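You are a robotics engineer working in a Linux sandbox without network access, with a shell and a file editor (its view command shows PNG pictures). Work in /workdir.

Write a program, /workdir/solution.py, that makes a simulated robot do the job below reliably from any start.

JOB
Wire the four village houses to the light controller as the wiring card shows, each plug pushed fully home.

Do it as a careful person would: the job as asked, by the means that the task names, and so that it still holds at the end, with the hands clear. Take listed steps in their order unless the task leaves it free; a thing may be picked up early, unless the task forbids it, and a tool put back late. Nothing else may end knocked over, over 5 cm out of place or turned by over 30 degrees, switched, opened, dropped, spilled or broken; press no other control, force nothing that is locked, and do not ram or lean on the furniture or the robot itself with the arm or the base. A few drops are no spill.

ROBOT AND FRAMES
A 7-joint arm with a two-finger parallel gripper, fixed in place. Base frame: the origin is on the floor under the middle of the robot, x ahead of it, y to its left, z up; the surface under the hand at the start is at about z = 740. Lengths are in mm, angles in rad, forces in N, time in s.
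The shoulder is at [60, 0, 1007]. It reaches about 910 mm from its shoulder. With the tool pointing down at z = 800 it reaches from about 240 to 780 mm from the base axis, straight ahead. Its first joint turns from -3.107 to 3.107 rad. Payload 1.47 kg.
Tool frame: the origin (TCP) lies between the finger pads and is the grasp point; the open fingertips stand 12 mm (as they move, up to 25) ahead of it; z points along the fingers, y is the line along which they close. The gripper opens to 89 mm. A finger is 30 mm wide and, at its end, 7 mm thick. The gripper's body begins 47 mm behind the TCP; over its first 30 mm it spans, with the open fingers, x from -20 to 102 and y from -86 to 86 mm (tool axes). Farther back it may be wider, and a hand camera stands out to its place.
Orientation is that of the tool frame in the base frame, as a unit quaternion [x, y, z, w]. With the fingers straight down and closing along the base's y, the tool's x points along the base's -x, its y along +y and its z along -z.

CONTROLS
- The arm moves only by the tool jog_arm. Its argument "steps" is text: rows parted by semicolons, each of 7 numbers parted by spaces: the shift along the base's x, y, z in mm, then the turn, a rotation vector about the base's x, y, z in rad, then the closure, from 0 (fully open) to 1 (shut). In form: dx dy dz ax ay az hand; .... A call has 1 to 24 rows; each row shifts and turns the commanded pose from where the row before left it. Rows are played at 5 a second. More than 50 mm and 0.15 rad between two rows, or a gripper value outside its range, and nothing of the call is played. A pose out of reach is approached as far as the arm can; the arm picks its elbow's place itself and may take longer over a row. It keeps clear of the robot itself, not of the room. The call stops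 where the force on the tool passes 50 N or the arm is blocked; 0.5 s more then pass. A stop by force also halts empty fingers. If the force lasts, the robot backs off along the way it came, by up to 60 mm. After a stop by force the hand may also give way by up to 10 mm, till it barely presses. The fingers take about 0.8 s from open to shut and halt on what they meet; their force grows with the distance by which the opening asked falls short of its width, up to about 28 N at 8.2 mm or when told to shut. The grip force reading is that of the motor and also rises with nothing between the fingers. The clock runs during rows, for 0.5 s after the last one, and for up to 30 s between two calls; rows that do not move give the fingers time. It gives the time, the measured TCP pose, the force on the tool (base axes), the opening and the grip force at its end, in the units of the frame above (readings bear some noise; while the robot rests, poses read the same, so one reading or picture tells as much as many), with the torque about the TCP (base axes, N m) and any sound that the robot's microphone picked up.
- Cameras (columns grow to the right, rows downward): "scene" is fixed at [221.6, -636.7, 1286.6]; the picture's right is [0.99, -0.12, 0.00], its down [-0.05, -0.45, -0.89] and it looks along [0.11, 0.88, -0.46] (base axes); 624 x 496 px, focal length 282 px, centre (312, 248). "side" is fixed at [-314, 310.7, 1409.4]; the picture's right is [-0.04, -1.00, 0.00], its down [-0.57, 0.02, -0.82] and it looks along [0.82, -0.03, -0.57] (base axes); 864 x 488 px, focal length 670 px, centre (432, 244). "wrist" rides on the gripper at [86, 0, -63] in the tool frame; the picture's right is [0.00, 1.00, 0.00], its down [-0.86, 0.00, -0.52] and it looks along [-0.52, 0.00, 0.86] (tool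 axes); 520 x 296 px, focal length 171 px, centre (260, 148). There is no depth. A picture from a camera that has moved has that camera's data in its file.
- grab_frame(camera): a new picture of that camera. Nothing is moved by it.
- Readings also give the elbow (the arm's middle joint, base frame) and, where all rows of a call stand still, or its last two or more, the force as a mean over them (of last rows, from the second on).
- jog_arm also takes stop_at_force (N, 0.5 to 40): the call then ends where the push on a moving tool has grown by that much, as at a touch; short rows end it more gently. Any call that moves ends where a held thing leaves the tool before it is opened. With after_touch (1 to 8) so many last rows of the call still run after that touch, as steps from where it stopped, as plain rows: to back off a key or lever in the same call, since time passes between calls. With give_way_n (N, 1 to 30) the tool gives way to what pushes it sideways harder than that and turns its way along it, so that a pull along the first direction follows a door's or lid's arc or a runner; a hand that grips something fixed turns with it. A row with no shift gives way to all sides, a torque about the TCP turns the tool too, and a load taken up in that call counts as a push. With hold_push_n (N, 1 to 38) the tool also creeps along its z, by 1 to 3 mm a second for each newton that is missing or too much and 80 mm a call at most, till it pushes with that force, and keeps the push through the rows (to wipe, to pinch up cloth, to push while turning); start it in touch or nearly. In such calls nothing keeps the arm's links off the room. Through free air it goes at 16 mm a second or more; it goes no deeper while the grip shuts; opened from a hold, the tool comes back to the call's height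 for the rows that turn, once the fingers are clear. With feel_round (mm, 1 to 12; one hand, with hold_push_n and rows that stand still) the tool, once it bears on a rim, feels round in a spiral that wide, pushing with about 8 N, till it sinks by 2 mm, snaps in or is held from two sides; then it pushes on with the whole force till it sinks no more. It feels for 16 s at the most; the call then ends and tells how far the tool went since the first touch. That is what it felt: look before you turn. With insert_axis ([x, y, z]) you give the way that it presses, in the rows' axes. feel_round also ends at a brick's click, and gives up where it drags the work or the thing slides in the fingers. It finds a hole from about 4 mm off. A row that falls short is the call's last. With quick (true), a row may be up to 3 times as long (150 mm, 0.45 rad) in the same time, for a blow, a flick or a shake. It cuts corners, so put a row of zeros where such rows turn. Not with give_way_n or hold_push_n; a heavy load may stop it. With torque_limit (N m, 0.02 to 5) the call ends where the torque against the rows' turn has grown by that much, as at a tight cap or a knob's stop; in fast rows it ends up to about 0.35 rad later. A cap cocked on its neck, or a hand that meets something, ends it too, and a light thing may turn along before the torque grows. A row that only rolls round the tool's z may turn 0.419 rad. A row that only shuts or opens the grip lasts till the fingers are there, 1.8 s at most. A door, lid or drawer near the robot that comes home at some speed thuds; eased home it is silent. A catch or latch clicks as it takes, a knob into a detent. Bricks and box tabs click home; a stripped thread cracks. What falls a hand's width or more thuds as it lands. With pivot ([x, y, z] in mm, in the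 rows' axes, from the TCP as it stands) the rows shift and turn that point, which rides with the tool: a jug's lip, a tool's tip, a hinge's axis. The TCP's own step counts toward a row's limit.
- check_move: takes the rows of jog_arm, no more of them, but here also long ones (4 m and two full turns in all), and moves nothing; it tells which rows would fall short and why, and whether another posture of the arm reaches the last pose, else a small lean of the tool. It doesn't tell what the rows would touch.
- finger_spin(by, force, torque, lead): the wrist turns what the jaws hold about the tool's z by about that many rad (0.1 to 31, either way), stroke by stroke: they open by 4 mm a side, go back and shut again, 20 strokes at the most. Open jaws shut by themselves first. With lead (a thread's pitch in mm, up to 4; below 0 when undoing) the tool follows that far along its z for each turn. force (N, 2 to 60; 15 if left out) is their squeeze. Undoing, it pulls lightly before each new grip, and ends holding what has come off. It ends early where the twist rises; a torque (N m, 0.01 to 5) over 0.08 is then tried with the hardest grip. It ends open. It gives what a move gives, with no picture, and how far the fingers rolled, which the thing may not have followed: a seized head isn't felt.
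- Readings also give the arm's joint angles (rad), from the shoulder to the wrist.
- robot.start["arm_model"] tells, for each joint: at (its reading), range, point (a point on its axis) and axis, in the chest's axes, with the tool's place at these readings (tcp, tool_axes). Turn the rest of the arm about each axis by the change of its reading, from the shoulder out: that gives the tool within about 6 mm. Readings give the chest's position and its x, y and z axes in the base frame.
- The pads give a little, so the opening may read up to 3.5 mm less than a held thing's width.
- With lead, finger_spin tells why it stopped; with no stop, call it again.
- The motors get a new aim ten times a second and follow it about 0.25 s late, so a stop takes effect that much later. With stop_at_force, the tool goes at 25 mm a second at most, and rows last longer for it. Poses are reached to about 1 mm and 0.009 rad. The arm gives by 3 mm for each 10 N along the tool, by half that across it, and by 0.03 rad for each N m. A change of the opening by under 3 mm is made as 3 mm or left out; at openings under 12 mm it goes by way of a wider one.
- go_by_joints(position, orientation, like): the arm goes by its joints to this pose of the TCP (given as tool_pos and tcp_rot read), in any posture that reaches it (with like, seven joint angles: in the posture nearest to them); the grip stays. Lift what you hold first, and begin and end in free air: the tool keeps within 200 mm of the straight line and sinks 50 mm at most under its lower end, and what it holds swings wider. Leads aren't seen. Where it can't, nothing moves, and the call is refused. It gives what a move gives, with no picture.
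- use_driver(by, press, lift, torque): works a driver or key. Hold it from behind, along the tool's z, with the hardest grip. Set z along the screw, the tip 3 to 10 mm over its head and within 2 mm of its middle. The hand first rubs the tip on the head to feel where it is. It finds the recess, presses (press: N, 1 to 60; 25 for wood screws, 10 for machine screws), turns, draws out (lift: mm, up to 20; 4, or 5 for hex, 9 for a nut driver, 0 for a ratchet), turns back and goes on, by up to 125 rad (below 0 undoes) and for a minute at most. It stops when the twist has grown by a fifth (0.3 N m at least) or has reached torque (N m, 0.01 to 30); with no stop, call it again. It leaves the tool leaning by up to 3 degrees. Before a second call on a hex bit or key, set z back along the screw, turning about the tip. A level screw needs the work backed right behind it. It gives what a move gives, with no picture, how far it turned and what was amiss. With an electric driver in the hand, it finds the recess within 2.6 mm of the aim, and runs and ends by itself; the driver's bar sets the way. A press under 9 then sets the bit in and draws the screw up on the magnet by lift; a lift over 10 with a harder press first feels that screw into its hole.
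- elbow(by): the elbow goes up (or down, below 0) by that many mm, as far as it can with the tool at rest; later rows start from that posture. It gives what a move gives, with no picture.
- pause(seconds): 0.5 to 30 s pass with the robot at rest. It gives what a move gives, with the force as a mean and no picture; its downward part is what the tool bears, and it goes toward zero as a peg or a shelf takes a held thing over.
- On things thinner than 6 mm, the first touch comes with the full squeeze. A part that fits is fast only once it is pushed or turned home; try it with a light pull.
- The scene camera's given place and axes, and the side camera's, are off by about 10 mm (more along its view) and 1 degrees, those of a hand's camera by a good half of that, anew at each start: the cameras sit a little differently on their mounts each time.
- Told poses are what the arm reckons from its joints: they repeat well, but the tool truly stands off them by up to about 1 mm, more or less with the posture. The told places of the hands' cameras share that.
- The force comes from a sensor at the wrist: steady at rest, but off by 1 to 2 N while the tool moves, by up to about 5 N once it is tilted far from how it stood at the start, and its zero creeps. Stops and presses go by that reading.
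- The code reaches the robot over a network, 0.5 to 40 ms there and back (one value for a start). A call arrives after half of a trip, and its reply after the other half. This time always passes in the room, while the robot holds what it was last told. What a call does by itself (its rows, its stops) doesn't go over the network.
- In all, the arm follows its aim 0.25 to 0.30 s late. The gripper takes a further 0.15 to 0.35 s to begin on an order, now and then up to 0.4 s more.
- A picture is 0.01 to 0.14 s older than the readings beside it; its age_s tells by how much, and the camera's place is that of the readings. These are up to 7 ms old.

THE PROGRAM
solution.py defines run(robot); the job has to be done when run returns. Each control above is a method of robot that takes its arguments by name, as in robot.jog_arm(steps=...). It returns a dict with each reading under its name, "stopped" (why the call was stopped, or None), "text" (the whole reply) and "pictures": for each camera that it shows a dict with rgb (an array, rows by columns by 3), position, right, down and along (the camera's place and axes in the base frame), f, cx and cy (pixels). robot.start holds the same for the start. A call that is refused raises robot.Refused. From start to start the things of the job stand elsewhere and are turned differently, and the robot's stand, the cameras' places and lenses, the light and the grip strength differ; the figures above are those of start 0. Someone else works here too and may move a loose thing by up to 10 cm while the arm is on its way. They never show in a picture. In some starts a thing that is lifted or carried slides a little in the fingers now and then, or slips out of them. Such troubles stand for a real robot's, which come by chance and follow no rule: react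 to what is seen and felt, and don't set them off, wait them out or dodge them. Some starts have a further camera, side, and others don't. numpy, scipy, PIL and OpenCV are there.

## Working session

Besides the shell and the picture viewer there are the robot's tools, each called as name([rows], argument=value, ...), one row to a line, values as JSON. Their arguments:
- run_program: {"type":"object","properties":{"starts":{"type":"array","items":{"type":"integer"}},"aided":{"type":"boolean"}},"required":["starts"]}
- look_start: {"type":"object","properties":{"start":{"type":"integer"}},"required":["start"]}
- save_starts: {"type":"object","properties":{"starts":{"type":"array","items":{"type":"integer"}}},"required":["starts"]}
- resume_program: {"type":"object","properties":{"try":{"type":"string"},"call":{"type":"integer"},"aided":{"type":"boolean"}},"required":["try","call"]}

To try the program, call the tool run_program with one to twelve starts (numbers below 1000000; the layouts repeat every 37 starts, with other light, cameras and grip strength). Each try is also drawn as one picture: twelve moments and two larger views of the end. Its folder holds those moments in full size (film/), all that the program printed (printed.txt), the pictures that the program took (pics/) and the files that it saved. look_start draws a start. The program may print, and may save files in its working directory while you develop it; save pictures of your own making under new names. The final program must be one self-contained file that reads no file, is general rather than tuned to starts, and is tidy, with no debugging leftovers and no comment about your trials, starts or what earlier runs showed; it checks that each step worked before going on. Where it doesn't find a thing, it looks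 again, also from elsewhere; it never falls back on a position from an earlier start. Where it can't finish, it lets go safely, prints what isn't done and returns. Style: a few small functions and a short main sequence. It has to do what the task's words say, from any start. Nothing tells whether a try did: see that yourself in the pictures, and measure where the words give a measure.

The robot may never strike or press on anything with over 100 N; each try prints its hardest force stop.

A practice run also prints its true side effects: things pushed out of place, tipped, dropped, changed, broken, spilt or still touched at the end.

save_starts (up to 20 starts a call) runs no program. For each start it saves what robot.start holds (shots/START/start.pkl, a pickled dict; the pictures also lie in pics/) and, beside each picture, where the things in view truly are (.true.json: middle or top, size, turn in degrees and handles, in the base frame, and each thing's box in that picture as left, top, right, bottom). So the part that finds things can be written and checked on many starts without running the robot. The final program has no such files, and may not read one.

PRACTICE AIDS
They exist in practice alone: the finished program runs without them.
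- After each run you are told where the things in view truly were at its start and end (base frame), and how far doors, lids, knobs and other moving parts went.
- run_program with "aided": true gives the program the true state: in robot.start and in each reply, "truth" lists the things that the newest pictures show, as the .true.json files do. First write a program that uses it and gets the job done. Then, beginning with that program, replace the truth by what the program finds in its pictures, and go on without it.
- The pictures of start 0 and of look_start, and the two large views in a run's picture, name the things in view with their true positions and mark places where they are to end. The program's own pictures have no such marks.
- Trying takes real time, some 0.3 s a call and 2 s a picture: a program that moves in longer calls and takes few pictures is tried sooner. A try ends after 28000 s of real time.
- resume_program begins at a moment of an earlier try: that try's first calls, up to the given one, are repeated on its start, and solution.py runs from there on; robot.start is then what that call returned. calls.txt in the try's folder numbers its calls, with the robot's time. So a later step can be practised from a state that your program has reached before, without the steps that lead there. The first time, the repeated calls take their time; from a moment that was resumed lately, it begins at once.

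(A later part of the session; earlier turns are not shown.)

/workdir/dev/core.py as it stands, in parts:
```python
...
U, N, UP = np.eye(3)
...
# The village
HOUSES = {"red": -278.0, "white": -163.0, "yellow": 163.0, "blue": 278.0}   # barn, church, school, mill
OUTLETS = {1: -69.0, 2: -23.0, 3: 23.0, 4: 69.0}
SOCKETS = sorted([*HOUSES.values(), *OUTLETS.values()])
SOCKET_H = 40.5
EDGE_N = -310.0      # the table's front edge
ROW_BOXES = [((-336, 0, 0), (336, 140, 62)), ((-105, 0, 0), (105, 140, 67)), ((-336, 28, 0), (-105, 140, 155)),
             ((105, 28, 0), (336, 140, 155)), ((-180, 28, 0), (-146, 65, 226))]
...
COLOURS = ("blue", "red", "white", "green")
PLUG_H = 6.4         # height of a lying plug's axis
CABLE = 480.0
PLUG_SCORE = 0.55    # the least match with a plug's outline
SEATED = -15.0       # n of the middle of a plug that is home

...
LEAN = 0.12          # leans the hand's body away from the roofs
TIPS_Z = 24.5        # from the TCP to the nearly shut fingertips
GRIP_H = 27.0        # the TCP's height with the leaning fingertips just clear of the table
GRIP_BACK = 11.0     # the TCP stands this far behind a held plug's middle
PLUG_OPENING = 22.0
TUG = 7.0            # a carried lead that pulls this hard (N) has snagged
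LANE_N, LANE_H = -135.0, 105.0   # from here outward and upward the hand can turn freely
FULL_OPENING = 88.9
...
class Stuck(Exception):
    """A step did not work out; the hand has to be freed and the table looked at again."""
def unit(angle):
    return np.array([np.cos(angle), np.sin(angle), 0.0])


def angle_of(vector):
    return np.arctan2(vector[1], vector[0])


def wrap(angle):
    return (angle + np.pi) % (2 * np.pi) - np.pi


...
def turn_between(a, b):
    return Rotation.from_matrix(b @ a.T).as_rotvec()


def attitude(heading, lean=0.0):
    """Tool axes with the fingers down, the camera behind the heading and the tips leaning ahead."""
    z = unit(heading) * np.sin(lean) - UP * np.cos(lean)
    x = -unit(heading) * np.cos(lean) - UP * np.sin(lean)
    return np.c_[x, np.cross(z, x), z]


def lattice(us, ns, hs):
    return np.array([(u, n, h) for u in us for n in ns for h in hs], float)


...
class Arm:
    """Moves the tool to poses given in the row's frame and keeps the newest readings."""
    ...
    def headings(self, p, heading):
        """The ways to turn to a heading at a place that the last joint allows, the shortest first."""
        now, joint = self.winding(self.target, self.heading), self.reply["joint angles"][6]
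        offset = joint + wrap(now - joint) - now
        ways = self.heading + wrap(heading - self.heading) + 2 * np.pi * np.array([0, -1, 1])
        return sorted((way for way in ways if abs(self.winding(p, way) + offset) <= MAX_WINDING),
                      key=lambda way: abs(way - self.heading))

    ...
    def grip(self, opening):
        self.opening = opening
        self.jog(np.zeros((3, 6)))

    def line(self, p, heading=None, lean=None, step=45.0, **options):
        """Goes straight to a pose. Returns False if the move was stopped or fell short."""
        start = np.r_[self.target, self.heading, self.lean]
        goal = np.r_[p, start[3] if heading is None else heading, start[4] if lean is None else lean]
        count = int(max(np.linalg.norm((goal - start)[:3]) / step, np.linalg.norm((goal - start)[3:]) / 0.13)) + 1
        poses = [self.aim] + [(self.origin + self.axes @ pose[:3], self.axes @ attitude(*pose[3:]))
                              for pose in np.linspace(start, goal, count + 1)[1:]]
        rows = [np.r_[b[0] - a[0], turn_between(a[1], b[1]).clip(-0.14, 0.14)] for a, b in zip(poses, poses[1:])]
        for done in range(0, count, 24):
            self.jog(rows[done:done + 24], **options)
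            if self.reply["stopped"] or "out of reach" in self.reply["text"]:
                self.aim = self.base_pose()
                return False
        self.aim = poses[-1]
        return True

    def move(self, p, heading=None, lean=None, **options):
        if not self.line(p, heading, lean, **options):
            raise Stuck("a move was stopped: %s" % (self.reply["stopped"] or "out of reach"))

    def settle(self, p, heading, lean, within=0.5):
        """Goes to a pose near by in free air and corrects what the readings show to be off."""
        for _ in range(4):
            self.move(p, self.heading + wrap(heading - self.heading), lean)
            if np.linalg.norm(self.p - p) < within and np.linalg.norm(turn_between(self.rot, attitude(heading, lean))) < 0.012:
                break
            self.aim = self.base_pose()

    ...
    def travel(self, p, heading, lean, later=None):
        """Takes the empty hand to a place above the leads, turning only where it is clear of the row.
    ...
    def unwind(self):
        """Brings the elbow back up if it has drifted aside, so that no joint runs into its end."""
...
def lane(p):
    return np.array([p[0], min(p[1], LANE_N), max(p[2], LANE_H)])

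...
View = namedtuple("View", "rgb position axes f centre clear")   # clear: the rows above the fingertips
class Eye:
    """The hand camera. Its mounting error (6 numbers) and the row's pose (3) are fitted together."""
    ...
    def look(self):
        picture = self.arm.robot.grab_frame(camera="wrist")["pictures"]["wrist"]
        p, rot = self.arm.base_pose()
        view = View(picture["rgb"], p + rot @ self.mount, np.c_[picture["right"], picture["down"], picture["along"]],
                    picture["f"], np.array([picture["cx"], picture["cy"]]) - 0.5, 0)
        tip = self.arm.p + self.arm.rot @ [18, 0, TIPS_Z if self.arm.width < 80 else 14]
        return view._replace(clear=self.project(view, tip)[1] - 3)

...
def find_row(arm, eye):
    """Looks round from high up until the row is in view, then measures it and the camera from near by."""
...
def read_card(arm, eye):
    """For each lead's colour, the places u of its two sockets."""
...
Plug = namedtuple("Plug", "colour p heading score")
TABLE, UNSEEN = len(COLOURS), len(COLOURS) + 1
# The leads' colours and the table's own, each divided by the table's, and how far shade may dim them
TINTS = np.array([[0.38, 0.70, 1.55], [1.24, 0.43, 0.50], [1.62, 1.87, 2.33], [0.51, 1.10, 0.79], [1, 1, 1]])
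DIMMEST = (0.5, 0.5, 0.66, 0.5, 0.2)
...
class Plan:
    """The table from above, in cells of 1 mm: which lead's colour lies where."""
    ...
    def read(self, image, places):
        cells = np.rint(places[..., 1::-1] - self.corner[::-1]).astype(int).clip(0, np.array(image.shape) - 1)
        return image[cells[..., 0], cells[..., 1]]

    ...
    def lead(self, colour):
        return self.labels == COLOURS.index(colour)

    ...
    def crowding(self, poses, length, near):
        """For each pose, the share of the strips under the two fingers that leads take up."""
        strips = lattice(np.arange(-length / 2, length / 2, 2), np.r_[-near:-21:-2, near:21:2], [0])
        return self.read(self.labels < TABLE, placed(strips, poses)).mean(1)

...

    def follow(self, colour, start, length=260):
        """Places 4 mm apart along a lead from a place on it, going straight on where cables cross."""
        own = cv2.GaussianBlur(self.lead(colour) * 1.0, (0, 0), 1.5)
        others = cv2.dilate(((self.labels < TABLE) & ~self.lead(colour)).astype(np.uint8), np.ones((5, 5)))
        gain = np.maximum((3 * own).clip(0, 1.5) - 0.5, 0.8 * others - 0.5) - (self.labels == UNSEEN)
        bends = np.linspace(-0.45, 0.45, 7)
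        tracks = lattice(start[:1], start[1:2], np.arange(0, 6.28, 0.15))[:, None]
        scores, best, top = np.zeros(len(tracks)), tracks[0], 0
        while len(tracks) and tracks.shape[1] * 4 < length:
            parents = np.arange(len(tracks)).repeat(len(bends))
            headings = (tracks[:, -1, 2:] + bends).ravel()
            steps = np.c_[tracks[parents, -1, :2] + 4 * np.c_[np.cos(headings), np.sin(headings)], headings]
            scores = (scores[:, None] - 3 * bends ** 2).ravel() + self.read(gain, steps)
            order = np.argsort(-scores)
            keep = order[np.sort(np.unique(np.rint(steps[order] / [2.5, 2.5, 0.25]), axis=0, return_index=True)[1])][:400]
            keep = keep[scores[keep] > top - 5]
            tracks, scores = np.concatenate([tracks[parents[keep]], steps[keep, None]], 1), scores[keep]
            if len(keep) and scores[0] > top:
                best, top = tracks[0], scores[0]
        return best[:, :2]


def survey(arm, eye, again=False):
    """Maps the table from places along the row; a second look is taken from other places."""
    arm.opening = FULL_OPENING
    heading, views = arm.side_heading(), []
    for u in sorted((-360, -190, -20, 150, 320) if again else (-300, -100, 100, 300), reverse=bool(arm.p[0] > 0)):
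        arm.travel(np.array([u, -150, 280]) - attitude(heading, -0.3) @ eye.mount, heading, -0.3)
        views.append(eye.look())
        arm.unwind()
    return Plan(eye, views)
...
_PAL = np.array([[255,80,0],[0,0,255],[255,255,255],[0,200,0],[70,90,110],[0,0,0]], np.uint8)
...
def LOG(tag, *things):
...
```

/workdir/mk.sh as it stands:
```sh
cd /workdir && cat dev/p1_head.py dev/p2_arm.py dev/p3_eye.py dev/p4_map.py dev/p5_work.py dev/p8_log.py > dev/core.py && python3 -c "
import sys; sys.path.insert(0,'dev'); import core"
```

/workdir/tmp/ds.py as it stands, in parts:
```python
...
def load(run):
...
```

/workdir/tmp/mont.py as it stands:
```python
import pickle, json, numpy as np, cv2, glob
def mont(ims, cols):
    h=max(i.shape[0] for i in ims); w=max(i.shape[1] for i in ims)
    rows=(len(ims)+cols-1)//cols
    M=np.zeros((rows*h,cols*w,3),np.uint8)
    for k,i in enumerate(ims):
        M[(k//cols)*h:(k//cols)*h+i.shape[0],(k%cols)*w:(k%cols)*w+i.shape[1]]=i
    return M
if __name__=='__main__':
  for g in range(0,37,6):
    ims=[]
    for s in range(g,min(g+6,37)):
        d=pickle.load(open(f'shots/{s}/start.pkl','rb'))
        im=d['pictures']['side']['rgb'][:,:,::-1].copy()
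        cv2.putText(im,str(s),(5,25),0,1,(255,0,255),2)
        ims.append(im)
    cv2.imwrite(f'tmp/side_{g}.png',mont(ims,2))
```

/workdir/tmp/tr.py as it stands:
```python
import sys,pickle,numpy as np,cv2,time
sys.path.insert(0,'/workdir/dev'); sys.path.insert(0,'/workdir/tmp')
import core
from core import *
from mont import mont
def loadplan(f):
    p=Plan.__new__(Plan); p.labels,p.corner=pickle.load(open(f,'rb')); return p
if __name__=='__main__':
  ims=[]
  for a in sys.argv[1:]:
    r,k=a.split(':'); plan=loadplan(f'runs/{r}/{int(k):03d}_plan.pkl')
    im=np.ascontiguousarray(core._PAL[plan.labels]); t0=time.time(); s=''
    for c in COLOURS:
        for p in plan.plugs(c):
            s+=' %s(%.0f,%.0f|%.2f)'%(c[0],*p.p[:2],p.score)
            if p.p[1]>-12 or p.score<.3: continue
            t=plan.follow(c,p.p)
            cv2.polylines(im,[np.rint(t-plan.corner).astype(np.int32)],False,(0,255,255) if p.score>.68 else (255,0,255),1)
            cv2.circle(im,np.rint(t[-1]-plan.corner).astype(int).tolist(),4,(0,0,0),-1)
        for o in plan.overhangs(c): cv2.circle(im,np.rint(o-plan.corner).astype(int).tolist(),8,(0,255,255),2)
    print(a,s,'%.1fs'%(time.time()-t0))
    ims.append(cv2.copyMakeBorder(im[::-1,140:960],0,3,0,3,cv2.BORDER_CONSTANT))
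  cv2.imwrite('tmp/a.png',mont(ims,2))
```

View /workdir/tmp/a.png

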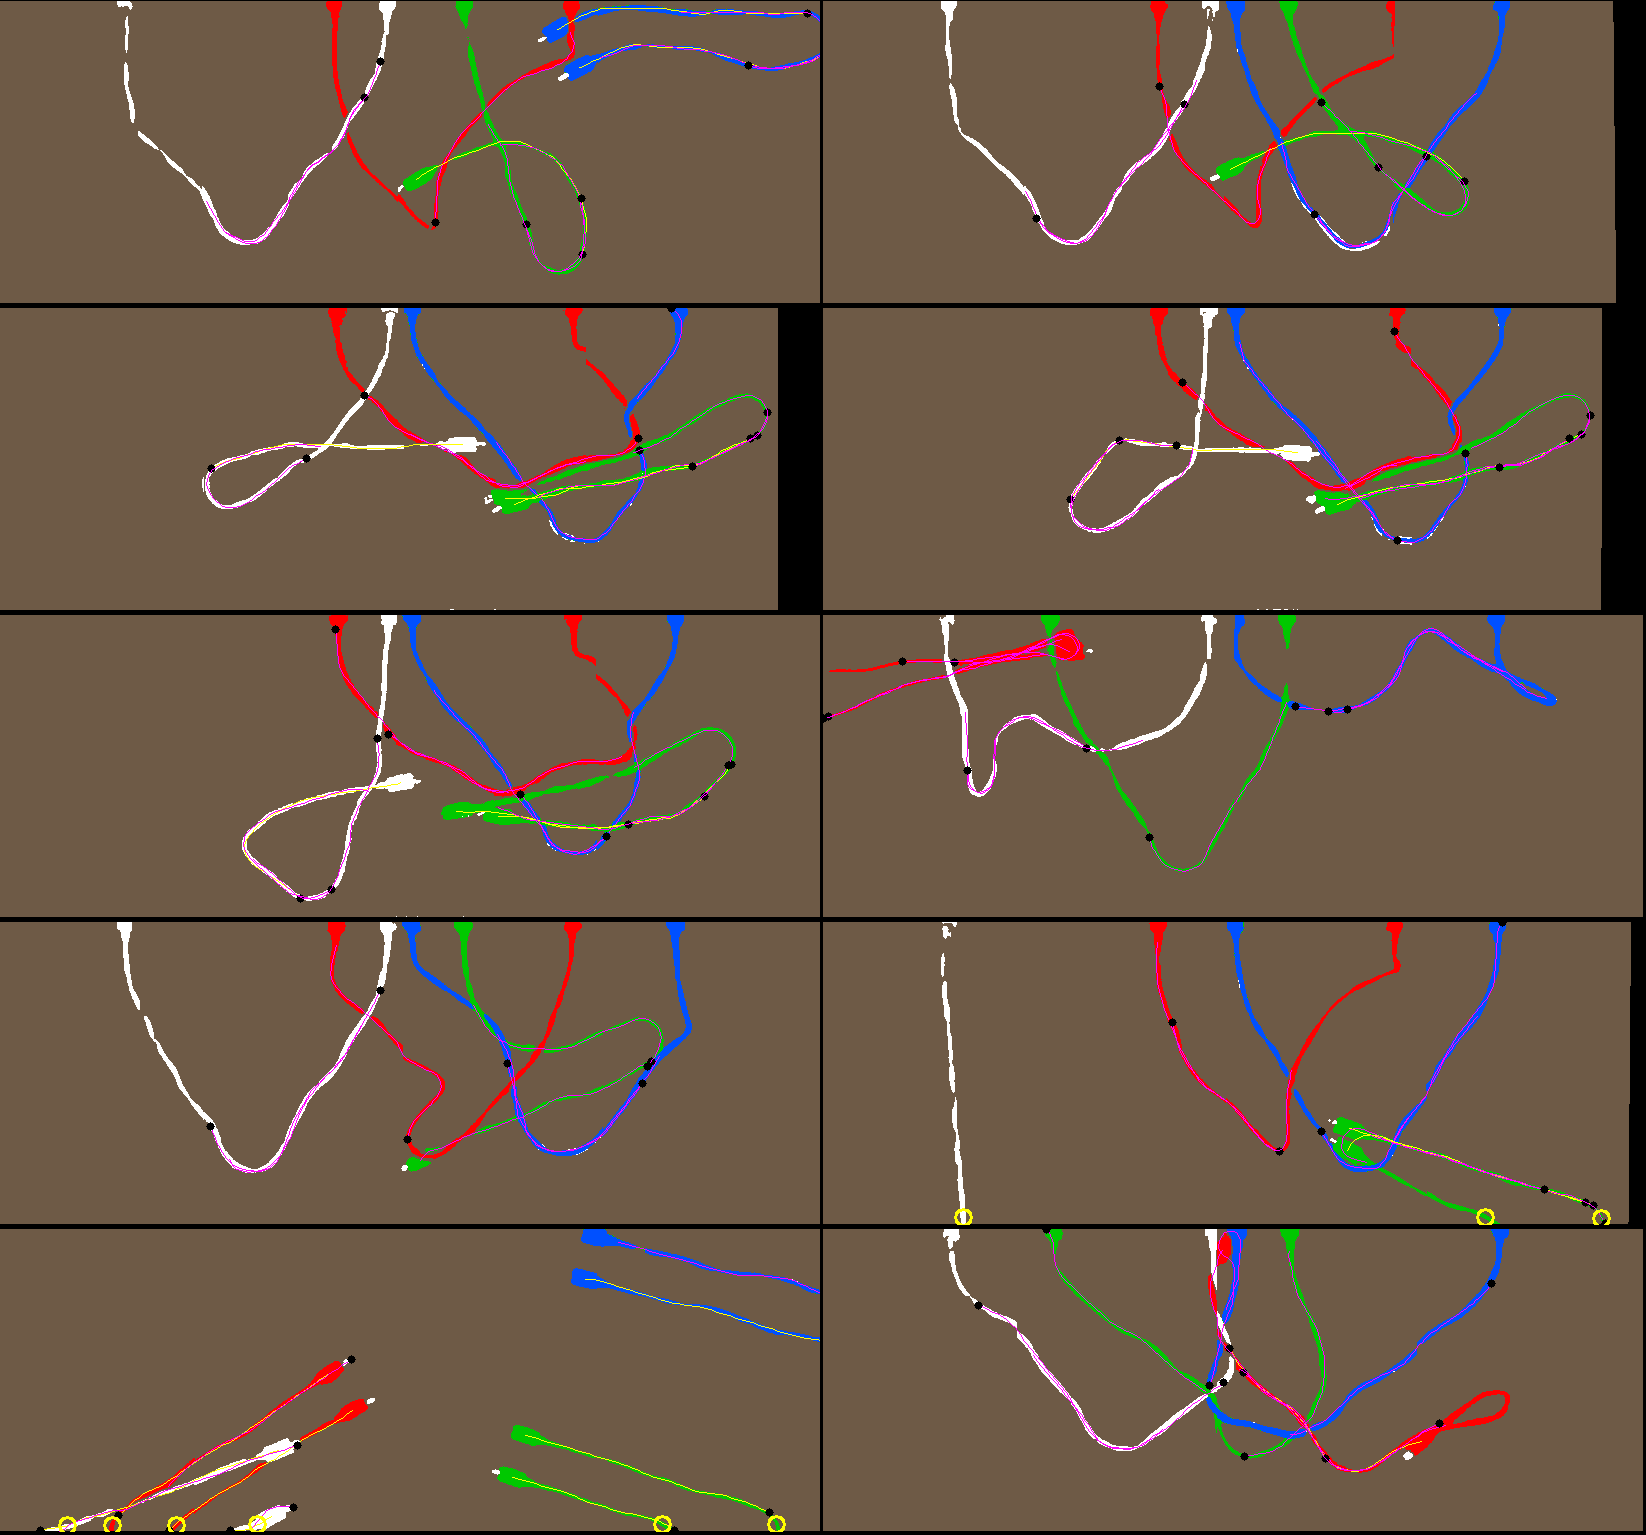

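```bash
cd /workdir && python3 - <<'E'
s=open('dev/p4_map.py').read()
s=s.replace('''    def follow(self, colour, start, length=260):
        """Places 4 mm apart along a lead from a place on it, going straight on where cables cross."""''','''    def follow(self, colour, start, heading=None):
        """Places TRACK_STEP apart along half a lead from a place on it, going straight on where cables cross."""''')
s=s.replace("0.8 * others - 0.5)","0.45 * others - 0.5)")
s=s.replace("np.arange(0, 6.28, 0.15))[:, None]","np.arange(0, 6.28, 0.15) if heading is None else [heading])[:, None]")
s=s.replace("tracks.shape[1] * 4 < length","tracks.shape[1] * TRACK_STEP < CABLE / 2")
s=s.replace("-1, :2] + 4 * np.c_","-1, :2] + TRACK_STEP * np.c_")
s=s.replace('''        return best[:, :2]

''','''        return best[:, :2]

    def seat(self, colour, u):
        """How far along n the middle of a plug in front of a socket is, going by its rear end, or None."""
        ns = np.arange(-3, -48, -1)
        rows = self.read(self.lead(colour), lattice(u + np.arange(-14, 15), ns, [0])).reshape(-1, len(ns))
        wide = rows.sum(0) > 9.5
        fits = [(2 * wide[max(k - 16, 0):k].mean() - wide[k:k + 8].mean(), n) for k, n in enumerate(ns) if n < -18]
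        return max(fits)[1] + 13 if max(fits)[0] > 1.1 else None

''')
s=s.replace('''TABLE, UNSEEN = len(COLOURS), len(COLOURS) + 1
''','''TABLE, UNSEEN = len(COLOURS), len(COLOURS) + 1
TRACK_STEP = 4
''')
open('dev/p4_map.py','w').write(s)

s=open('dev/p1_head.py').read()
s=s.replace("CABLE = 480.0","CABLE = 520.0")
s=s.replace("PLUG_SCORE = 0.55    # the least match with a plug's outline","PLUG_SCORE = 0.66    # a plug in plain view matches the outline at least this well")
s=s.replace("SEATED = -15.0 ","SEATED = -13.0 ")
open('dev/p1_head.py','w').write(s)

s=open('dev/p2_arm.py').read()
s=s.replace('''        rows = [np.r_[b[0] - a[0], turn_between(a[1], b[1]).clip(-0.14, 0.14)] for a, b in zip(poses, poses[1:])]
        for done in range(0, count, 24):
''','''        rows = np.array([np.r_[b[0] - a[0], turn_between(a[1], b[1])] for a, b in zip(poses, poses[1:])])
        parts = (np.linalg.norm(rows[:, 3:], axis=1) / 0.145).astype(int) + 1
        rows = (rows / parts[:, None]).repeat(parts, 0)
        for done in range(0, len(rows), 24):
''')
s=s.replace('''            raise Stuck("a move was stopped: %s" % (self.reply["stopped"] or "out of reach"))''','''            raise Stuck("a move was stopped" if self.reply["stopped"] else "a place is out of reach")''')
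open('dev/p2_arm.py','w').write(s)
E
cat > dev/p5_work.py <<'E'


# ---------------------------------------------------------------- room for the hand

def hand_hull():
    """Points on the slightly open hand, in the tool's axes."""
    def block(xs, ys, zs):
        return lattice(*(np.linspace(a, b, int(abs(b - a) / 12) + 2) for a, b in (xs, ys, zs)))

    gap = PLUG_OPENING / 2
    links = [block((-10, 10), (0, gap + 25.5 + 0.7 * (back - 27)), (-back, -back)) for back in range(18, 50, 2)]
    half = np.concatenate(links + [
        block((-16, 16), (gap, gap + 7), (TIPS_Z, 14)), block((-16, 16), (gap, gap + 13), (14, -15)),
        block((-22, 22), (0, 52), (-47, -47)), block((-30, 30), (0, 52), (-90, -90)),
        block((-37, 37), (0, 45), (-150, -200)), block((-58, -30), (0, 25), (-85, -85)),
        block((22, 116), (0, 45), (-62, -62))])
    return np.unique(np.r_[half, half * [1, -1, 1]], axis=0)


HAND = hand_hull()


def hand_fits(p, heading, home):
    """Whether the hand can come down to p without touching the row or the plugs in its sockets."""
    points = p + HAND @ attitude(heading, LEAN).T
    boxes = ROW_BOXES + [((u - 7, -45, 0), (u + 7, 0, 48)) for u in home]
    return not any(((points > np.subtract(low, 2.5)) & (points < np.add(high, 2.5))).all(1).any() for low, high in boxes)


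def grip_place(plug):
    return plug.p - GRIP_BACK * unit(plug.heading) + (GRIP_H - PLUG_H) * UP


def can_take(plan, plug, home, crowding):
    tips = (plug.p - (GRIP_BACK - 3) * unit(plug.heading))[:2]
    return (plan.crowding(np.array([[*tips, plug.heading]]), 36, 10)[0] < crowding
            and hand_fits(grip_place(plug), plug.heading, home))


# ---------------------------------------------------------------- gripping and letting go

def hover(arm, p, heading, later=None):
    arm.opening = PLUG_OPENING
    if not arm.travel(np.r_[p[:2], LANE_H], heading, LEAN, later):
        raise Stuck("the hand did not get there")
    arm.grip(PLUG_OPENING)


def pinch(arm, p, heading, depth=0.0):
    """Brings the open fingers down astride something, feeling for what may lie under them, and shuts them."""
    arm.settle(p + 14 * UP, heading, LEAN)
    arm.line(arm.target - (14 + depth) * UP, step=2.5, stop_at_force=4)
    if arm.p[2] > p[2] + 2:
        raise Stuck("something lies under the fingers")
    arm.grip(0)
    LOG("gripped", arm.width, arm.p - p, arm.force, arm.reply["grasp_force"])


def release(arm):
    """Opens the fingers and lifts them straight up, so that cables slide off; one that holds is given slack."""
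    arm.grip(PLUG_OPENING)
    for _ in range(4):
        if arm.line(np.r_[arm.target[:2], max(arm.target[2], 170)], stop_at_force=TUG):
            return
        LOG("HOOKED", arm.p, arm.force)
        arm.line(arm.target + 25 * unit(angle_of(arm.force)), stop_at_force=TUG)


def lay_down(arm):
    """Puts whatever is held on the table, clear of the row, and lets go."""
    if arm.opening == 0 and arm.width > 1.5 and arm.p[2] > GRIP_H + 10:
        if arm.target[1] > LANE_N + 1:
            arm.line([arm.target[0], LANE_N, arm.target[2]], stop_at_force=TUG)
        arm.line(np.r_[arm.target[:2], GRIP_H + 4], step=4, stop_at_force=4)
    release(arm)


# ---------------------------------------------------------------- plugging in

def take(arm, eye, plug, u, home):
    """Looks at a plug again from near by and grips it. Returns its middle in the tool's axes."""
    hover(arm, grip_place(plug), plug.heading, later=(u * U - 30 * N, np.pi / 2))
    plan = Plan(eye, [eye.look()], int(plug.p[0]) - 80, int(plug.p[0]) + 80)
    near = [other for other in plan.plugs(plug.colour, slope=0.7) if other.score > 0.55
            and np.linalg.norm(other.p - plug.p) < 12 and abs(wrap(other.heading - plug.heading)) < 0.4]
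    LOG("close", plan, near)
    if not near or not hand_fits(grip_place(near[0]), near[0].heading, home):
        raise Stuck("the plug is not where it was")
    pinch(arm, grip_place(near[0]), near[0].heading)
    if not 11.5 < arm.width < 14.5:
        raise Stuck("the fingers did not close on the plug alone")
    return (near[0].p - arm.p) @ arm.rot


def carry(arm, u):
    """Takes the held plug to the lane in front of a socket. If its lead snags, it goes back for slack."""
    arm.move(np.r_[arm.target[:2], LANE_H], stop_at_force=TUG)
    if arm.target[1] > LANE_N:
        arm.move(lane(arm.target), stop_at_force=TUG)
    start, heading = arm.target, arm.heading
    LOG("turn by", arm.headings(u * U - 30 * N, np.pi / 2)[0] - arm.heading)
    if not arm.line([u, LANE_N, LANE_H], arm.headings(u * U - 30 * N, np.pi / 2)[0], stop_at_force=TUG):
        arm.line(start, arm.heading + wrap(heading - arm.heading), stop_at_force=TUG)
        raise Stuck("the plug could not be carried to its socket")
    if arm.width < 11:
        raise Stuck("the plug has slipped out of the fingers")


def push(arm, held, firm=16):
    """Pushes the held plug ahead in steps, giving way to the sides, and then takes the load off it.
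    Returns "home" once it has snapped in and goes no deeper, "blocked" or "stiff"."""
    rest, shift, snapped, depths, forces = arm.force, 8 * N, False, [], []
    outcome = None
    while outcome is None:
        arm.move(arm.target + shift, step=4)
        force = arm.force - rest
        depths.append((arm.p + arm.rot @ held)[1])
        forces.append(-force[1])
        shift = 3 * N + (0.3 * force * [1, 0, 1]).clip(-1.5, 1.5)
        gain, too_deep = depths[-1] - depths[np.argmax(np.array(forces) > 2.5)], depths[-1] > SEATED + 7
        LOG("  push", depths[-1], force, "SNAP" * ("snap" in arm.reply["text"]))
        if snapped and (depths[-1] - depths[-2] < 0.6 and forces[-1] > 14 or forces[-1] > 26 or too_deep):
            outcome = "home"
        snapped = snapped or "snap" in arm.reply["text"]
        if not snapped and forces[-1] > firm and gain < 1.2:
            outcome = "blocked"
        elif not snapped and (forces[-1] > 36 or too_deep):
            outcome = "stiff"
    arm.move(arm.target - max(forces[-1], 0) / 2.2 * N, step=6)
    return outcome


def insert(arm, eye, u, held):
    """Feels for the socket with the pin, pushes the plug home and lets go of it."""
    front = np.array([u, -30, SOCKET_H]) - attitude(np.pi / 2, LEAN) @ held
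    arm.move(front - 25 * N + 8 * UP, stop_at_force=TUG)
    LOG("inhand", eye.look(), arm.width, arm.reply["joint angles"])
    for aside, up in ((0, 0), (0, 3), (0, -3), (0, 6), (3, 1), (-3, 1)):
        arm.settle(front + aside * U + up * UP, np.pi / 2, LEAN)
        outcome = push(arm, held)
        LOG("outcome", outcome, aside, up)
        if outcome == "home":
            return release(arm)
        arm.line(np.r_[arm.target[0], front[1], arm.target[2]], step=6)
        if outcome == "stiff":
            break
    raise Stuck("the plug did not go into its socket")


def press_home(arm, plug):
    """Feels for a plug in a socket and pushes it once more. Returns whether it is home."""
    hover(arm, grip_place(plug), plug.heading)
    pinch(arm, grip_place(plug), plug.heading)
    held = (plug.p - arm.p) @ arm.rot
    if arm.width > 11 and (push(arm, held, firm=26) == "home" or (arm.p + arm.rot @ held)[1] > SEATED - 5):
        release(arm)
        return True
    lay_down(arm)
    return False


def check_sockets(arm, eye, wiring, home):
    """Looks down on all sockets and brings home up to date; where the look leaves a doubt, the hand decides."""
    arm.opening, views = FULL_OPENING, []
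    for u in sorted((-220, 0, 220), reverse=bool(arm.p[0] > 0)):
        arm.travel(np.array([u, -100, LANE_H + 15]), -np.pi / 2, -0.45)
        views.append(eye.look())
        arm.unwind()
    import pickle; pickle.dump((eye.fit, [tuple(v) for v in views], home), open('final.pkl', 'wb'))  # LOG
    plan = Plan(eye, views, -330, 330, SOCKET_H)
    seats = {(u, colour): plan.seat(colour, u) for colour, sockets in wiring.items() for u in sockets}
    usual = np.median([SEATED] + [n for n in seats.values() if n is not None])
    LOG("seats", plan, [], sorted(seats.items()))
    for (u, colour), n in seats.items():
        if (u in home) != (n is not None) or u in home and n < usual - 2:
            LOG("PRESS", u, n)
            if press_home(arm, Plug(colour, np.array([u, SEATED if n is None else SEATED + n - usual, SOCKET_H]), np.pi / 2, 1)):
                home[u] = colour
            else:
                home.pop(u, None)


# ---------------------------------------------------------------- pulling a plug into the open

def loose_plugs(plan, colour, home):
    """What may be plugs of a colour, without those in their sockets."""
    return [plug for plug in plan.plugs(colour)
            if not any(home[u] == colour and abs(plug.p[0] - u) < 25 and plug.p[1] > -32 for u in home)]


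def hidden_end(plan, colour, home, dice):
    """The track from the thick spot of a lead that looks most like its end, or None."""
    options = []
    for plug in loose_plugs(plan, colour, home):
        track = plan.follow(colour, plug.p)
        if len(track) > 10:
            beyond = len(plan.follow(colour, plug.p, angle_of(track[0] - track[5]))) * TRACK_STEP
            options.append((plug.score - 0.01 * np.clip(beyond - 30, 0, 40) + dice.uniform(0, 0.2), track))
    return max(options, key=lambda option: option[0])[1] if options else None


def cable_hold(plan, track, first, home, dice):
    """Where on a track, early but from its place first on, the fingers can best take the cable alone.
    Returns the TCP's place, the heading and the place's number."""
    numbers = np.arange(first, len(track) - 3)
    ahead, behind = track[numbers + 3] - track[numbers], track[numbers] - track[numbers - 3]
    poses = np.c_[track[numbers], angle_of((ahead + behind).T)]
    costs = (TRACK_STEP * numbers + 3000 * plan.crowding(poses, 38, 6) + dice.uniform(0, 40, len(numbers))
             + 150 * abs(wrap(angle_of(ahead.T) - angle_of(behind.T))))
    for k in np.argsort(costs):
        for heading in poses[k, 2] + np.pi, poses[k, 2]:
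            p = np.r_[poses[k, :2], GRIP_H] - 3 * unit(heading)
            if hand_fits(p, heading, home):
                return p, heading, numbers[k]
    raise Stuck("the cable is nowhere free")


def open_place(plan, track, number, tethers, dice):
    """Where to pull a place of a track so that the plug at its start, carried or trailing, ends in the open."""
    end, hold = track[0], track[number]
    taken = ((plan.labels == UNSEEN) | (plan.labels < TABLE)).astype(np.uint8)
    cv2.polylines(taken, [np.rint(track[:number + 20] - plan.corner).astype(np.int32)], False, 0, 9)
    room = cv2.distanceTransform(1 - cv2.circle(taken, np.rint(end - plan.corner).astype(int).tolist(), 16, 0, -1), cv2.DIST_L2, 3)
    goals = lattice(np.arange(-340, 341, 20), np.arange(EDGE_N + 55, LANE_N + 1, 15), [0])[:, :2]
    carried, trailing = goals + end - hold, np.tile(end, (len(goals), 1))
    for share in np.linspace(0, 1, 30):
        hand = hold + share * (goals - hold)
        link = np.linalg.norm(trailing - hand, axis=1, keepdims=True)
        trailing = hand + (trailing - hand) * np.minimum(1, TRACK_STEP * number / link)
    worth = dice.uniform(0, 10, len(goals)) - 0.04 * np.linalg.norm(goals - hold, axis=1)
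    worth -= 100 * (np.linalg.norm(trailing - end, axis=1) < 35)
    for ends in (carried, trailing):
        worth += plan.read(room, ends).clip(0, 45) - 0.5 * (abs(ends[:, 1] + 160) - 70).clip(0)
    for u in tethers:
        worth -= 3 * (np.linalg.norm(goals - [u, -40], axis=1) - (CABLE - 80 - TRACK_STEP * number)).clip(0)
    return goals[worth.argmax()]


def take_cable(arm, p, heading):
    hover(arm, p, heading)
    pinch(arm, p, heading, depth=3)
    if arm.width < 1.5:
        raise Stuck("the fingers missed the cable")
    arm.move(np.r_[p[:2], 80], stop_at_force=TUG)


def pull_free(arm, plan, colour, plug, home, dice):
    """Takes a lead by its cable and draws a plug that is hemmed in, hidden or hanging over the edge into the open."""
    tethers, overhangs = [u for u in home if home[u] == colour], plan.overhangs(colour)
    track = plan.follow(colour, plug.p, plug.heading + np.pi) if plug else hidden_end(plan, colour, home, dice)
    if plug is None and overhangs and (len(overhangs) % 2 or track is None):
        p, heading, _ = cable_hold(plan, plan.follow(colour, dice.choice(overhangs)), 4, home, dice)
        u = tethers[0] if tethers else p[0]
        LOG("HAUL", colour, overhangs, p, heading)
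        take_cable(arm, p, heading)
        arm.line([u, LANE_N, 240], arm.headings(u * U + LANE_N * N, np.pi / 2)[0], stop_at_force=TUG)
        arm.line([u, -60, 285], stop_at_force=TUG)
        goal = [u - np.copysign(150, u), LANE_N]
    elif track is not None:
        p, heading, number = cable_hold(plan, track, 12, home, dice)
        goal = open_place(plan, track, number, tethers, dice)
        LOG("PULL", colour, plug is not None, track[0], p, heading, number * TRACK_STEP, goal)
        take_cable(arm, p, heading)
    else:
        raise Stuck("it is not in view")
    arm.move(np.r_[goal, 80], stop_at_force=TUG)
    lay_down(arm)


# ---------------------------------------------------------------- the job

def choose(plan, wiring, home, setbacks):
    """The lead to work on next and its loose plugs in plain view, in the order to take them. A begun lead comes
    first, then one that might slide off the table, then the one nearest to the row, before others cover it."""
    options = []
    for colour, sockets in wiring.items():
        loose = sum(u not in home for u in sockets)
        if loose:
            plugs = [plug for plug in loose_plugs(plan, colour, home) if plug.score > PLUG_SCORE][:loose]
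            ns = [plug.p[1] for plug in plugs] or [LANE_N]
            at_edge = min(ns) < EDGE_N + 50
            plugs.sort(key=lambda plug: plug.p[1], reverse=not at_edge)
            options.append(((-(setbacks[colour] // 5), loose == 1, at_edge, max(ns)), colour, plugs))
    return max(options, key=lambda option: option[0])[1:]


def socket_for(plug, plugs, sockets):
    """The free socket for a plug: the one on its side of the lead, so that the lead does not cross itself."""
    for other in plugs:
        if other is not plug and len(sockets) == 2:
            return sockets[int(np.cross(unit(plug.heading), other.p - plug.p)[2] > 0)]
    return min(sockets, key=lambda u: abs(u - plug.p[0]))


def wire(arm, eye, wiring, home):
    """Works on one plug at a time, with a fresh look before each, until all are seen to be home."""
    setbacks, dice, failed, trouble = dict.fromkeys(COLOURS, 0), np.random.default_rng(0), None, False
    while len(home) < len(SOCKETS) and sum(setbacks.values()) < 36:
        plan = survey(arm, eye, again=trouble)
        colour, plugs = choose(plan, wiring, home, setbacks)
        LOG("plan", plan, [p for c in COLOURS for p in plan.plugs(c) if p.score > PLUG_SCORE], arm.reply["t"])
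        ready = [plug for plug in plugs if can_take(plan, plug, home, 0.02 + 0.01 * setbacks[colour])
                 and (failed is None or np.linalg.norm(plug.p - failed.p) > 12)]
        failed, trouble = None, False
        try:
            if ready:
                u = socket_for(ready[0], plugs, [u for u in wiring[colour] if u not in home])
                LOG("GO", colour, ready[0].p, u)
                held = take(arm, eye, ready[0], u, home)
                carry(arm, u)
                insert(arm, eye, u, held)
                home[u] = colour
            else:
                pull_free(arm, plan, colour, plugs[-1 - setbacks[colour] % len(plugs)] if plugs else None, home, dice)
        except Stuck as why:
            print(f"{colour} lead: {why}")
            LOG("STUCK", colour, why, arm.p, arm.force, arm.width, arm.reply["t"])
            failed, trouble = ready[0] if ready else None, True
            lay_down(arm)
        setbacks[colour] += trouble or not ready
        if trouble or len(home) == len(SOCKETS):
            check_sockets(arm, eye, wiring, home)


def run(robot):
    arm = Arm(robot)
    eye, home = Eye(arm), {}
    try:
        find_row(arm, eye)
        wire(arm, eye, read_card(arm, eye), home)
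    except (Stuck, robot.Refused) as why:
        print(f"Giving up: {why}")
        LOG("GIVEUP", why)
        lay_down(arm)
    arm.line(np.r_[lane(arm.target)[:2], 250])
    LOG("plan", survey(arm, eye), [])
    LOG("home", home)
    missing = [name for name, u in SOCKET_NAMES.items() if u not in home]
    print("Not done: no plug is home in " + ", ".join(missing) if missing else "All eight plugs are home.")
E
python3 - <<'E'
s=open('/workdir/dev/p1_head.py').read()
s=s.replace('''SOCKETS = sorted([*HOUSES.values(), *OUTLETS.values()])
''','''SOCKET_NAMES = dict(zip(["barn", "church", "school", "mill"] + [f"outlet {number}" for number in OUTLETS],
                        [*HOUSES.values(), *OUTLETS.values()]))
SOCKETS = sorted(SOCKET_NAMES.values())
''').replace("   # barn, church, school, mill","   # by their colours on the card")
open('/workdir/dev/p1_head.py','w').write(s)
E
sh mk.sh; cat > tmp/fin2.py <<'E'
import sys,pickle,glob,numpy as np,cv2
sys.path.insert(0,'dev'); sys.path.insert(0,'tmp')
from core import *
want={-278:'white',-23:'white',-163:'green',69:'green',-69:'red',163:'red',23:'blue',278:'blue'}
for f in sorted(glob.glob('runs/'+sys.argv[1]+'*/final.pkl')):
    fit,views,home=pickle.load(open(f,'rb'))
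    eye=Eye.__new__(Eye); eye.fit=fit
    plan=Plan(eye,[View(*v) for v in views],-330,330,SOCKET_H)
    print(f[9:17],[plan.seat(want[u],u) for u in SOCKETS])
E
python3 tmp/fin2.py 016 | sed 's/np.int64//g'
```

```text
start100 [(-12), (-13), (-15), (-15), (-14), (-15), (-15), (-15)]
start74/ [(-13), (-14), (-15), (-14), (-14), (-14), (-14), (-13)]
start77/ [(-13), (-14), (-13), (-14), (-13), (-13), (-12), (-12)]
start79/ [(-13), (-15), (-14), (-14), (-14), (-14), (-12), (-13)]
start81/ [(-13), (-14), (-13), (-14), (-14), (-14), (-13), (-15)]
start82/ [(-13), (-14), (-14), (-13), (-13), (-13), (-14), (-13)]
start86/ [(-10), (-11), (-14), (-12), (-12), (-12), (-13), (-12)]
start89/ [(-15), (-14), (-13), (-14), (-14), (-14), (-15), (-14)]
start90/ [(-15), None, (-15), (-15), (-15), (-16), (-15), (-14)]
start95/ [(-14), (-14), (-14), (-15), (-14), (-14), (-12), (-12)]
start97/ [(-15), (-15), (-15), (-15), (-15), (-14), (-13), (-13)]
start99/ [(-13), (-13), (-15), None, (-14), (-15), (-15), (-15)]
```

```bash
cd /workdir && python3 - <<'E'
s=open('dev/p5_work.py').read()
s=s.replace("arm.line(start, arm.heading + wrap(heading - arm.heading), stop_at_force=TUG)","arm.line(start, arm.headings(start, heading)[0], stop_at_force=TUG)")
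s=s.replace("        arm.line([u, LANE_N, 240], arm.headings(u * U + LANE_N * N, np.pi / 2)[0], stop_at_force=TUG)\n","        arm.line([u, LANE_N, 240], stop_at_force=TUG)\n")
s=s.replace('''    hover(arm, grip_place(plug), plug.heading)
    pinch(arm, grip_place(plug), plug.heading)
    held = (plug.p - arm.p) @ arm.rot
    if arm.width > 11 and (push(arm, held, firm=26) == "home" or (arm.p + arm.rot @ held)[1] > SEATED - 5):
        release(arm)
        return True
    lay_down(arm)
    return False
''','''    try:
        hover(arm, grip_place(plug), plug.heading)
        pinch(arm, grip_place(plug), plug.heading)
        held = (plug.p - arm.p) @ arm.rot
        if arm.width > 11 and (push(arm, held, firm=26) == "home" or (arm.p + arm.rot @ held)[1] > SEATED - 5):
            release(arm)
            return True
    except Stuck as why:
        print(f"{plug.colour} lead: {why}")
    lay_down(arm)
    return False
''')
open('dev/p5_work.py','w').write(s)
E
sh mk.sh; python3 - <<'E'
import sys; sys.path.insert(0,'/workdir/dev'); sys.path.insert(0,'/workdir/tmp')
from tr import *
dice=np.random.default_rng(0); ims=[]
for a,c,home in [('016_start90:22','green',{-69:'red',163:'red',-23:'white',-278:'white',69:'green'}),('016_start100:20','white',{-69:'red',163:'red',-23:'white',23:'blue',278:'blue'}),
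   ('016_start74:20','red',{-23:'white',-278:'white',69:'green',-163:'green',23:'blue',278:'blue'}),('015_start39:25','green',{-69:'red',163:'red',-23:'white',-278:'white',69:'green',23:'blue',278:'blue'}),
   ('016_start97:26','red',{163:'red',-23:'white',-278:'white',69:'green',-163:'green',23:'blue',278:'blue'}),('016_start74:2','red',{})]:
    r,k=a.split(':')
    import glob
    f=[f for f in sorted(glob.glob(f'/workdir/runs/{r}/*_plan.pkl')) if int(f.split('/')[-1][:3])>=int(k)][0]
    plan=loadplan(f); im=np.ascontiguousarray(core._PAL[plan.labels])
    sure=[p for p in loose_plugs(plan,c,home) if p.score>PLUG_SCORE]
    for rep in range(2):
        track=plan.follow(c,sure[0].p,sure[0].heading+np.pi) if sure else hidden_end(plan,c,home,dice)
        p,h,n=cable_hold(plan,track,12,home,dice); g=open_place(plan,track,n,[u for u in home if home[u]==c],dice)
        P=lambda x:np.rint(x[:2]-plan.corner).astype(int).tolist()
        cv2.polylines(im,[np.rint(track-plan.corner).astype(np.int32)],False,(0,255,255),1); cv2.circle(im,P(track[0]),5,(0,0,0),-1); cv2.arrowedLine(im,P(p),P(g),(255,0,255),2)
    ims.append(cv2.copyMakeBorder(im[::-1,140:960],0,3,0,3,cv2.BORDER_CONSTANT))
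cv2.imwrite('/workdir/tmp/a.png',mont(ims,2))
E
```

```text
Traceback (most recent call last):
  File "<stdin>", line 14, in <module>
  File "/workdir/dev/core.py", line 771, in cable_hold
    raise Stuck("the cable is nowhere free")
core.Stuck: the cable is nowhere free
```

View /workdir/tmp/a.png

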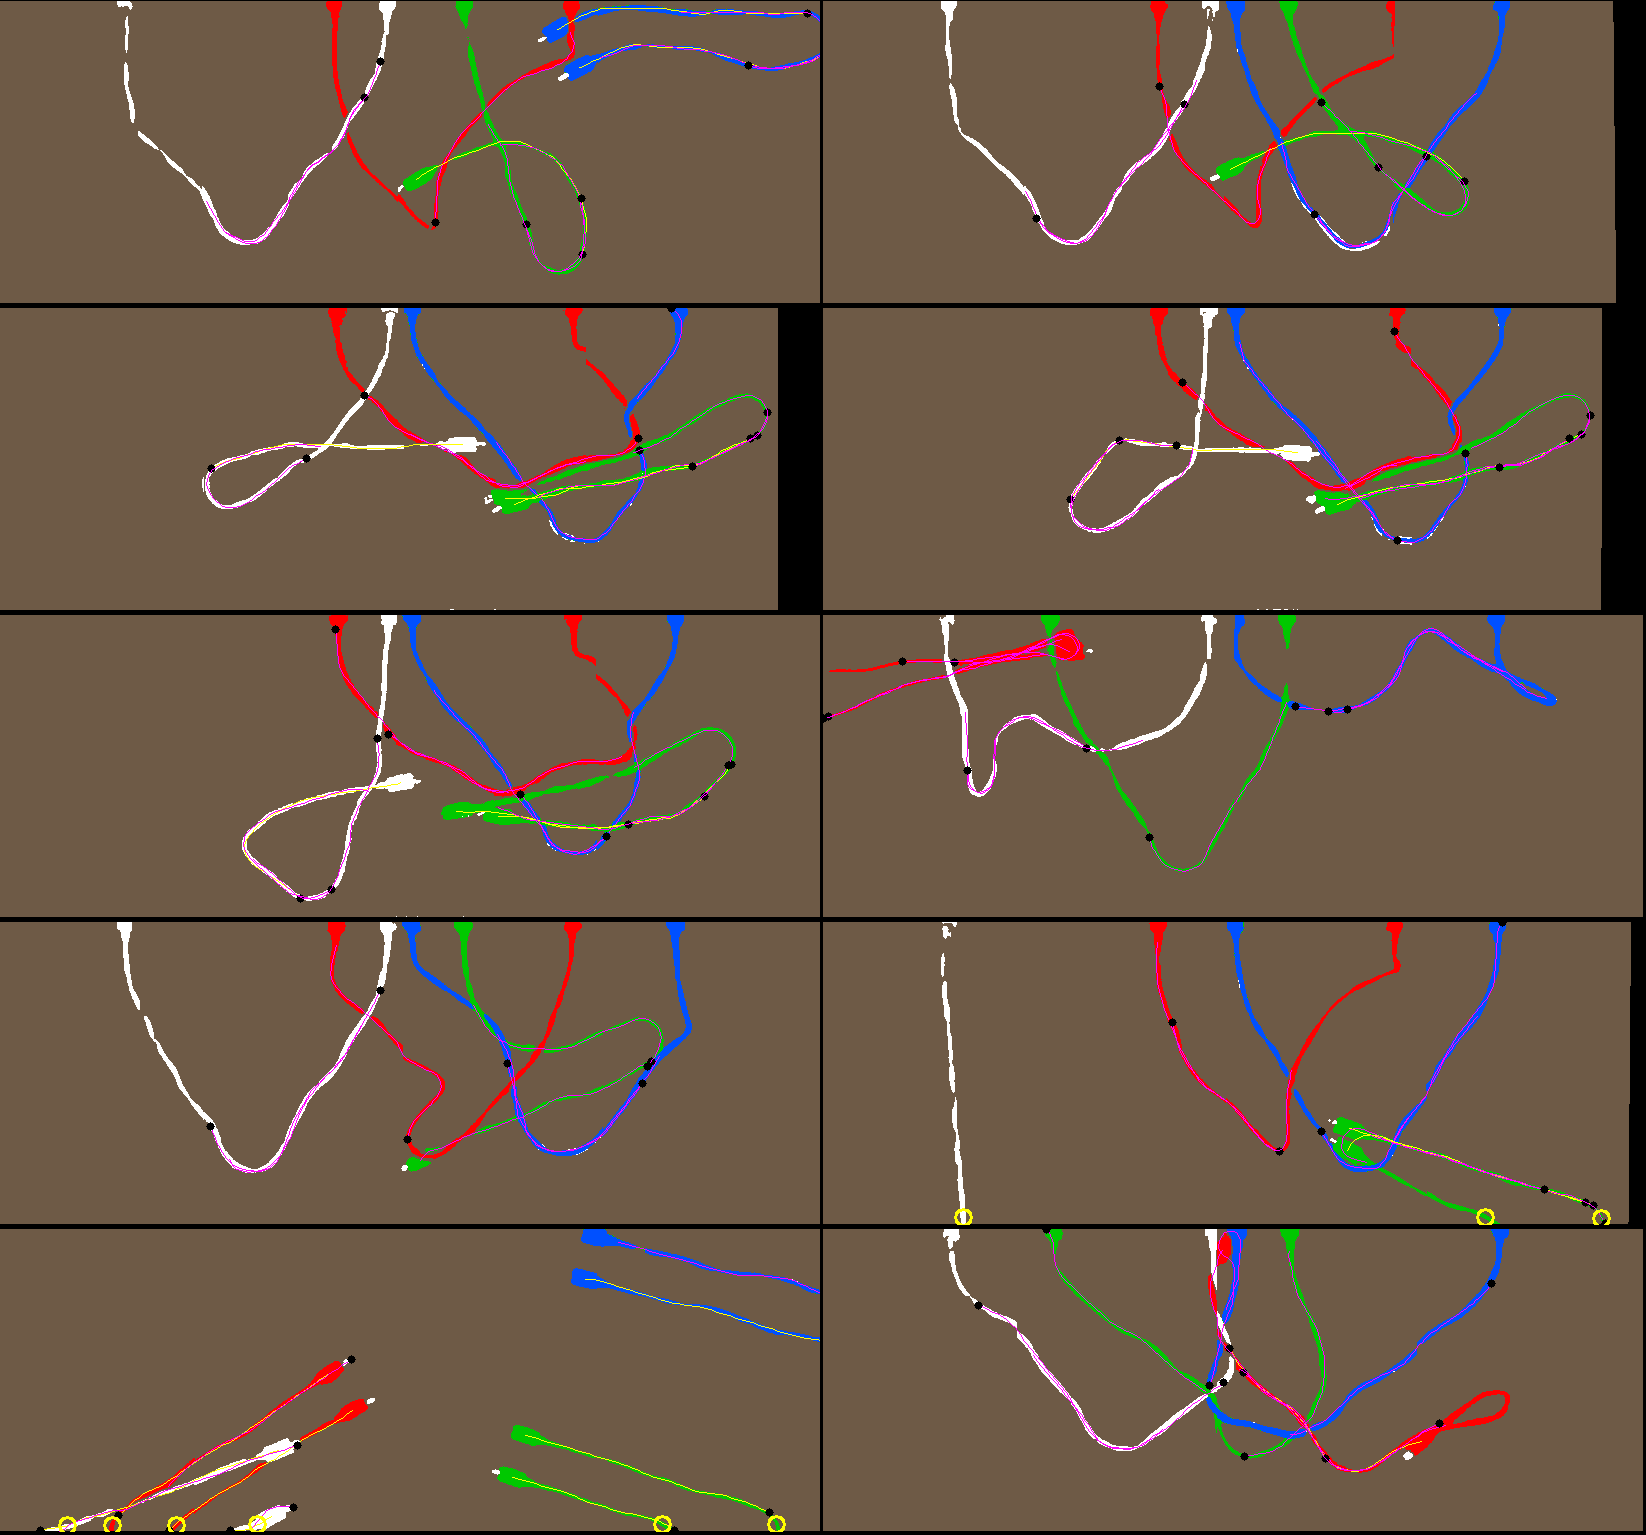

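```bash
cd /workdir && cat > tmp/pull.py <<'E'
import sys,glob; sys.path.insert(0,'/workdir/dev'); sys.path.insert(0,'/workdir/tmp')
from tr import *
dice=np.random.default_rng(0); ims=[]
for a,c,home in [('016_start90:22','green',{-69:'red',163:'red',-23:'white',-278:'white',69:'green'}),('016_start100:20','white',{-69:'red',163:'red',-23:'white',23:'blue',278:'blue'}),
   ('016_start74:20','red',{-23:'white',-278:'white',69:'green',-163:'green',23:'blue',278:'blue'}),('015_start39:25','green',{-69:'red',163:'red',-23:'white',-278:'white',69:'green',23:'blue',278:'blue'}),
   ('016_start97:31','red',{163:'red',-23:'white',-278:'white',69:'green',-163:'green',23:'blue',278:'blue'}),('016_start74:2','red',{})]:
    r,k=a.split(':')
    f=[f for f in sorted(glob.glob(f'/workdir/runs/{r}/*_plan.pkl')) if int(f.split('/')[-1][:3])>=int(k)][0]
    plan=loadplan(f); im=np.ascontiguousarray(core._PAL[plan.labels])
    sure=[p for p in loose_plugs(plan,c,home) if p.score>PLUG_SCORE]
    for rep in range(2):
        track=plan.follow(c,sure[0].p,sure[0].heading+np.pi) if sure else hidden_end(plan,c,home,dice)
        P=lambda x:np.rint(x[:2]-plan.corner).astype(int).tolist()
        cv2.polylines(im,[np.rint(track-plan.corner).astype(np.int32)],False,(0,255,255),1); cv2.circle(im,P(track[0]),5,(0,0,0),-1)
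        try: p,h,n=cable_hold(plan,track,12,home,dice)
        except Stuck: print(a,'stuck',len(sure),len(track)); continue
        g=open_place(plan,track,n,[u for u in home if home[u]==c],dice)
        cv2.arrowedLine(im,P(p),P(g),(255,0,255),2)
    ims.append(cv2.copyMakeBorder(im[::-1,140:960],0,3,0,3,cv2.BORDER_CONSTANT))
cv2.imwrite('/workdir/tmp/a.png',mont(ims,2))
E
python3 tmp/pull.py
```

```text
016_start74:20 stuck 0 65
```

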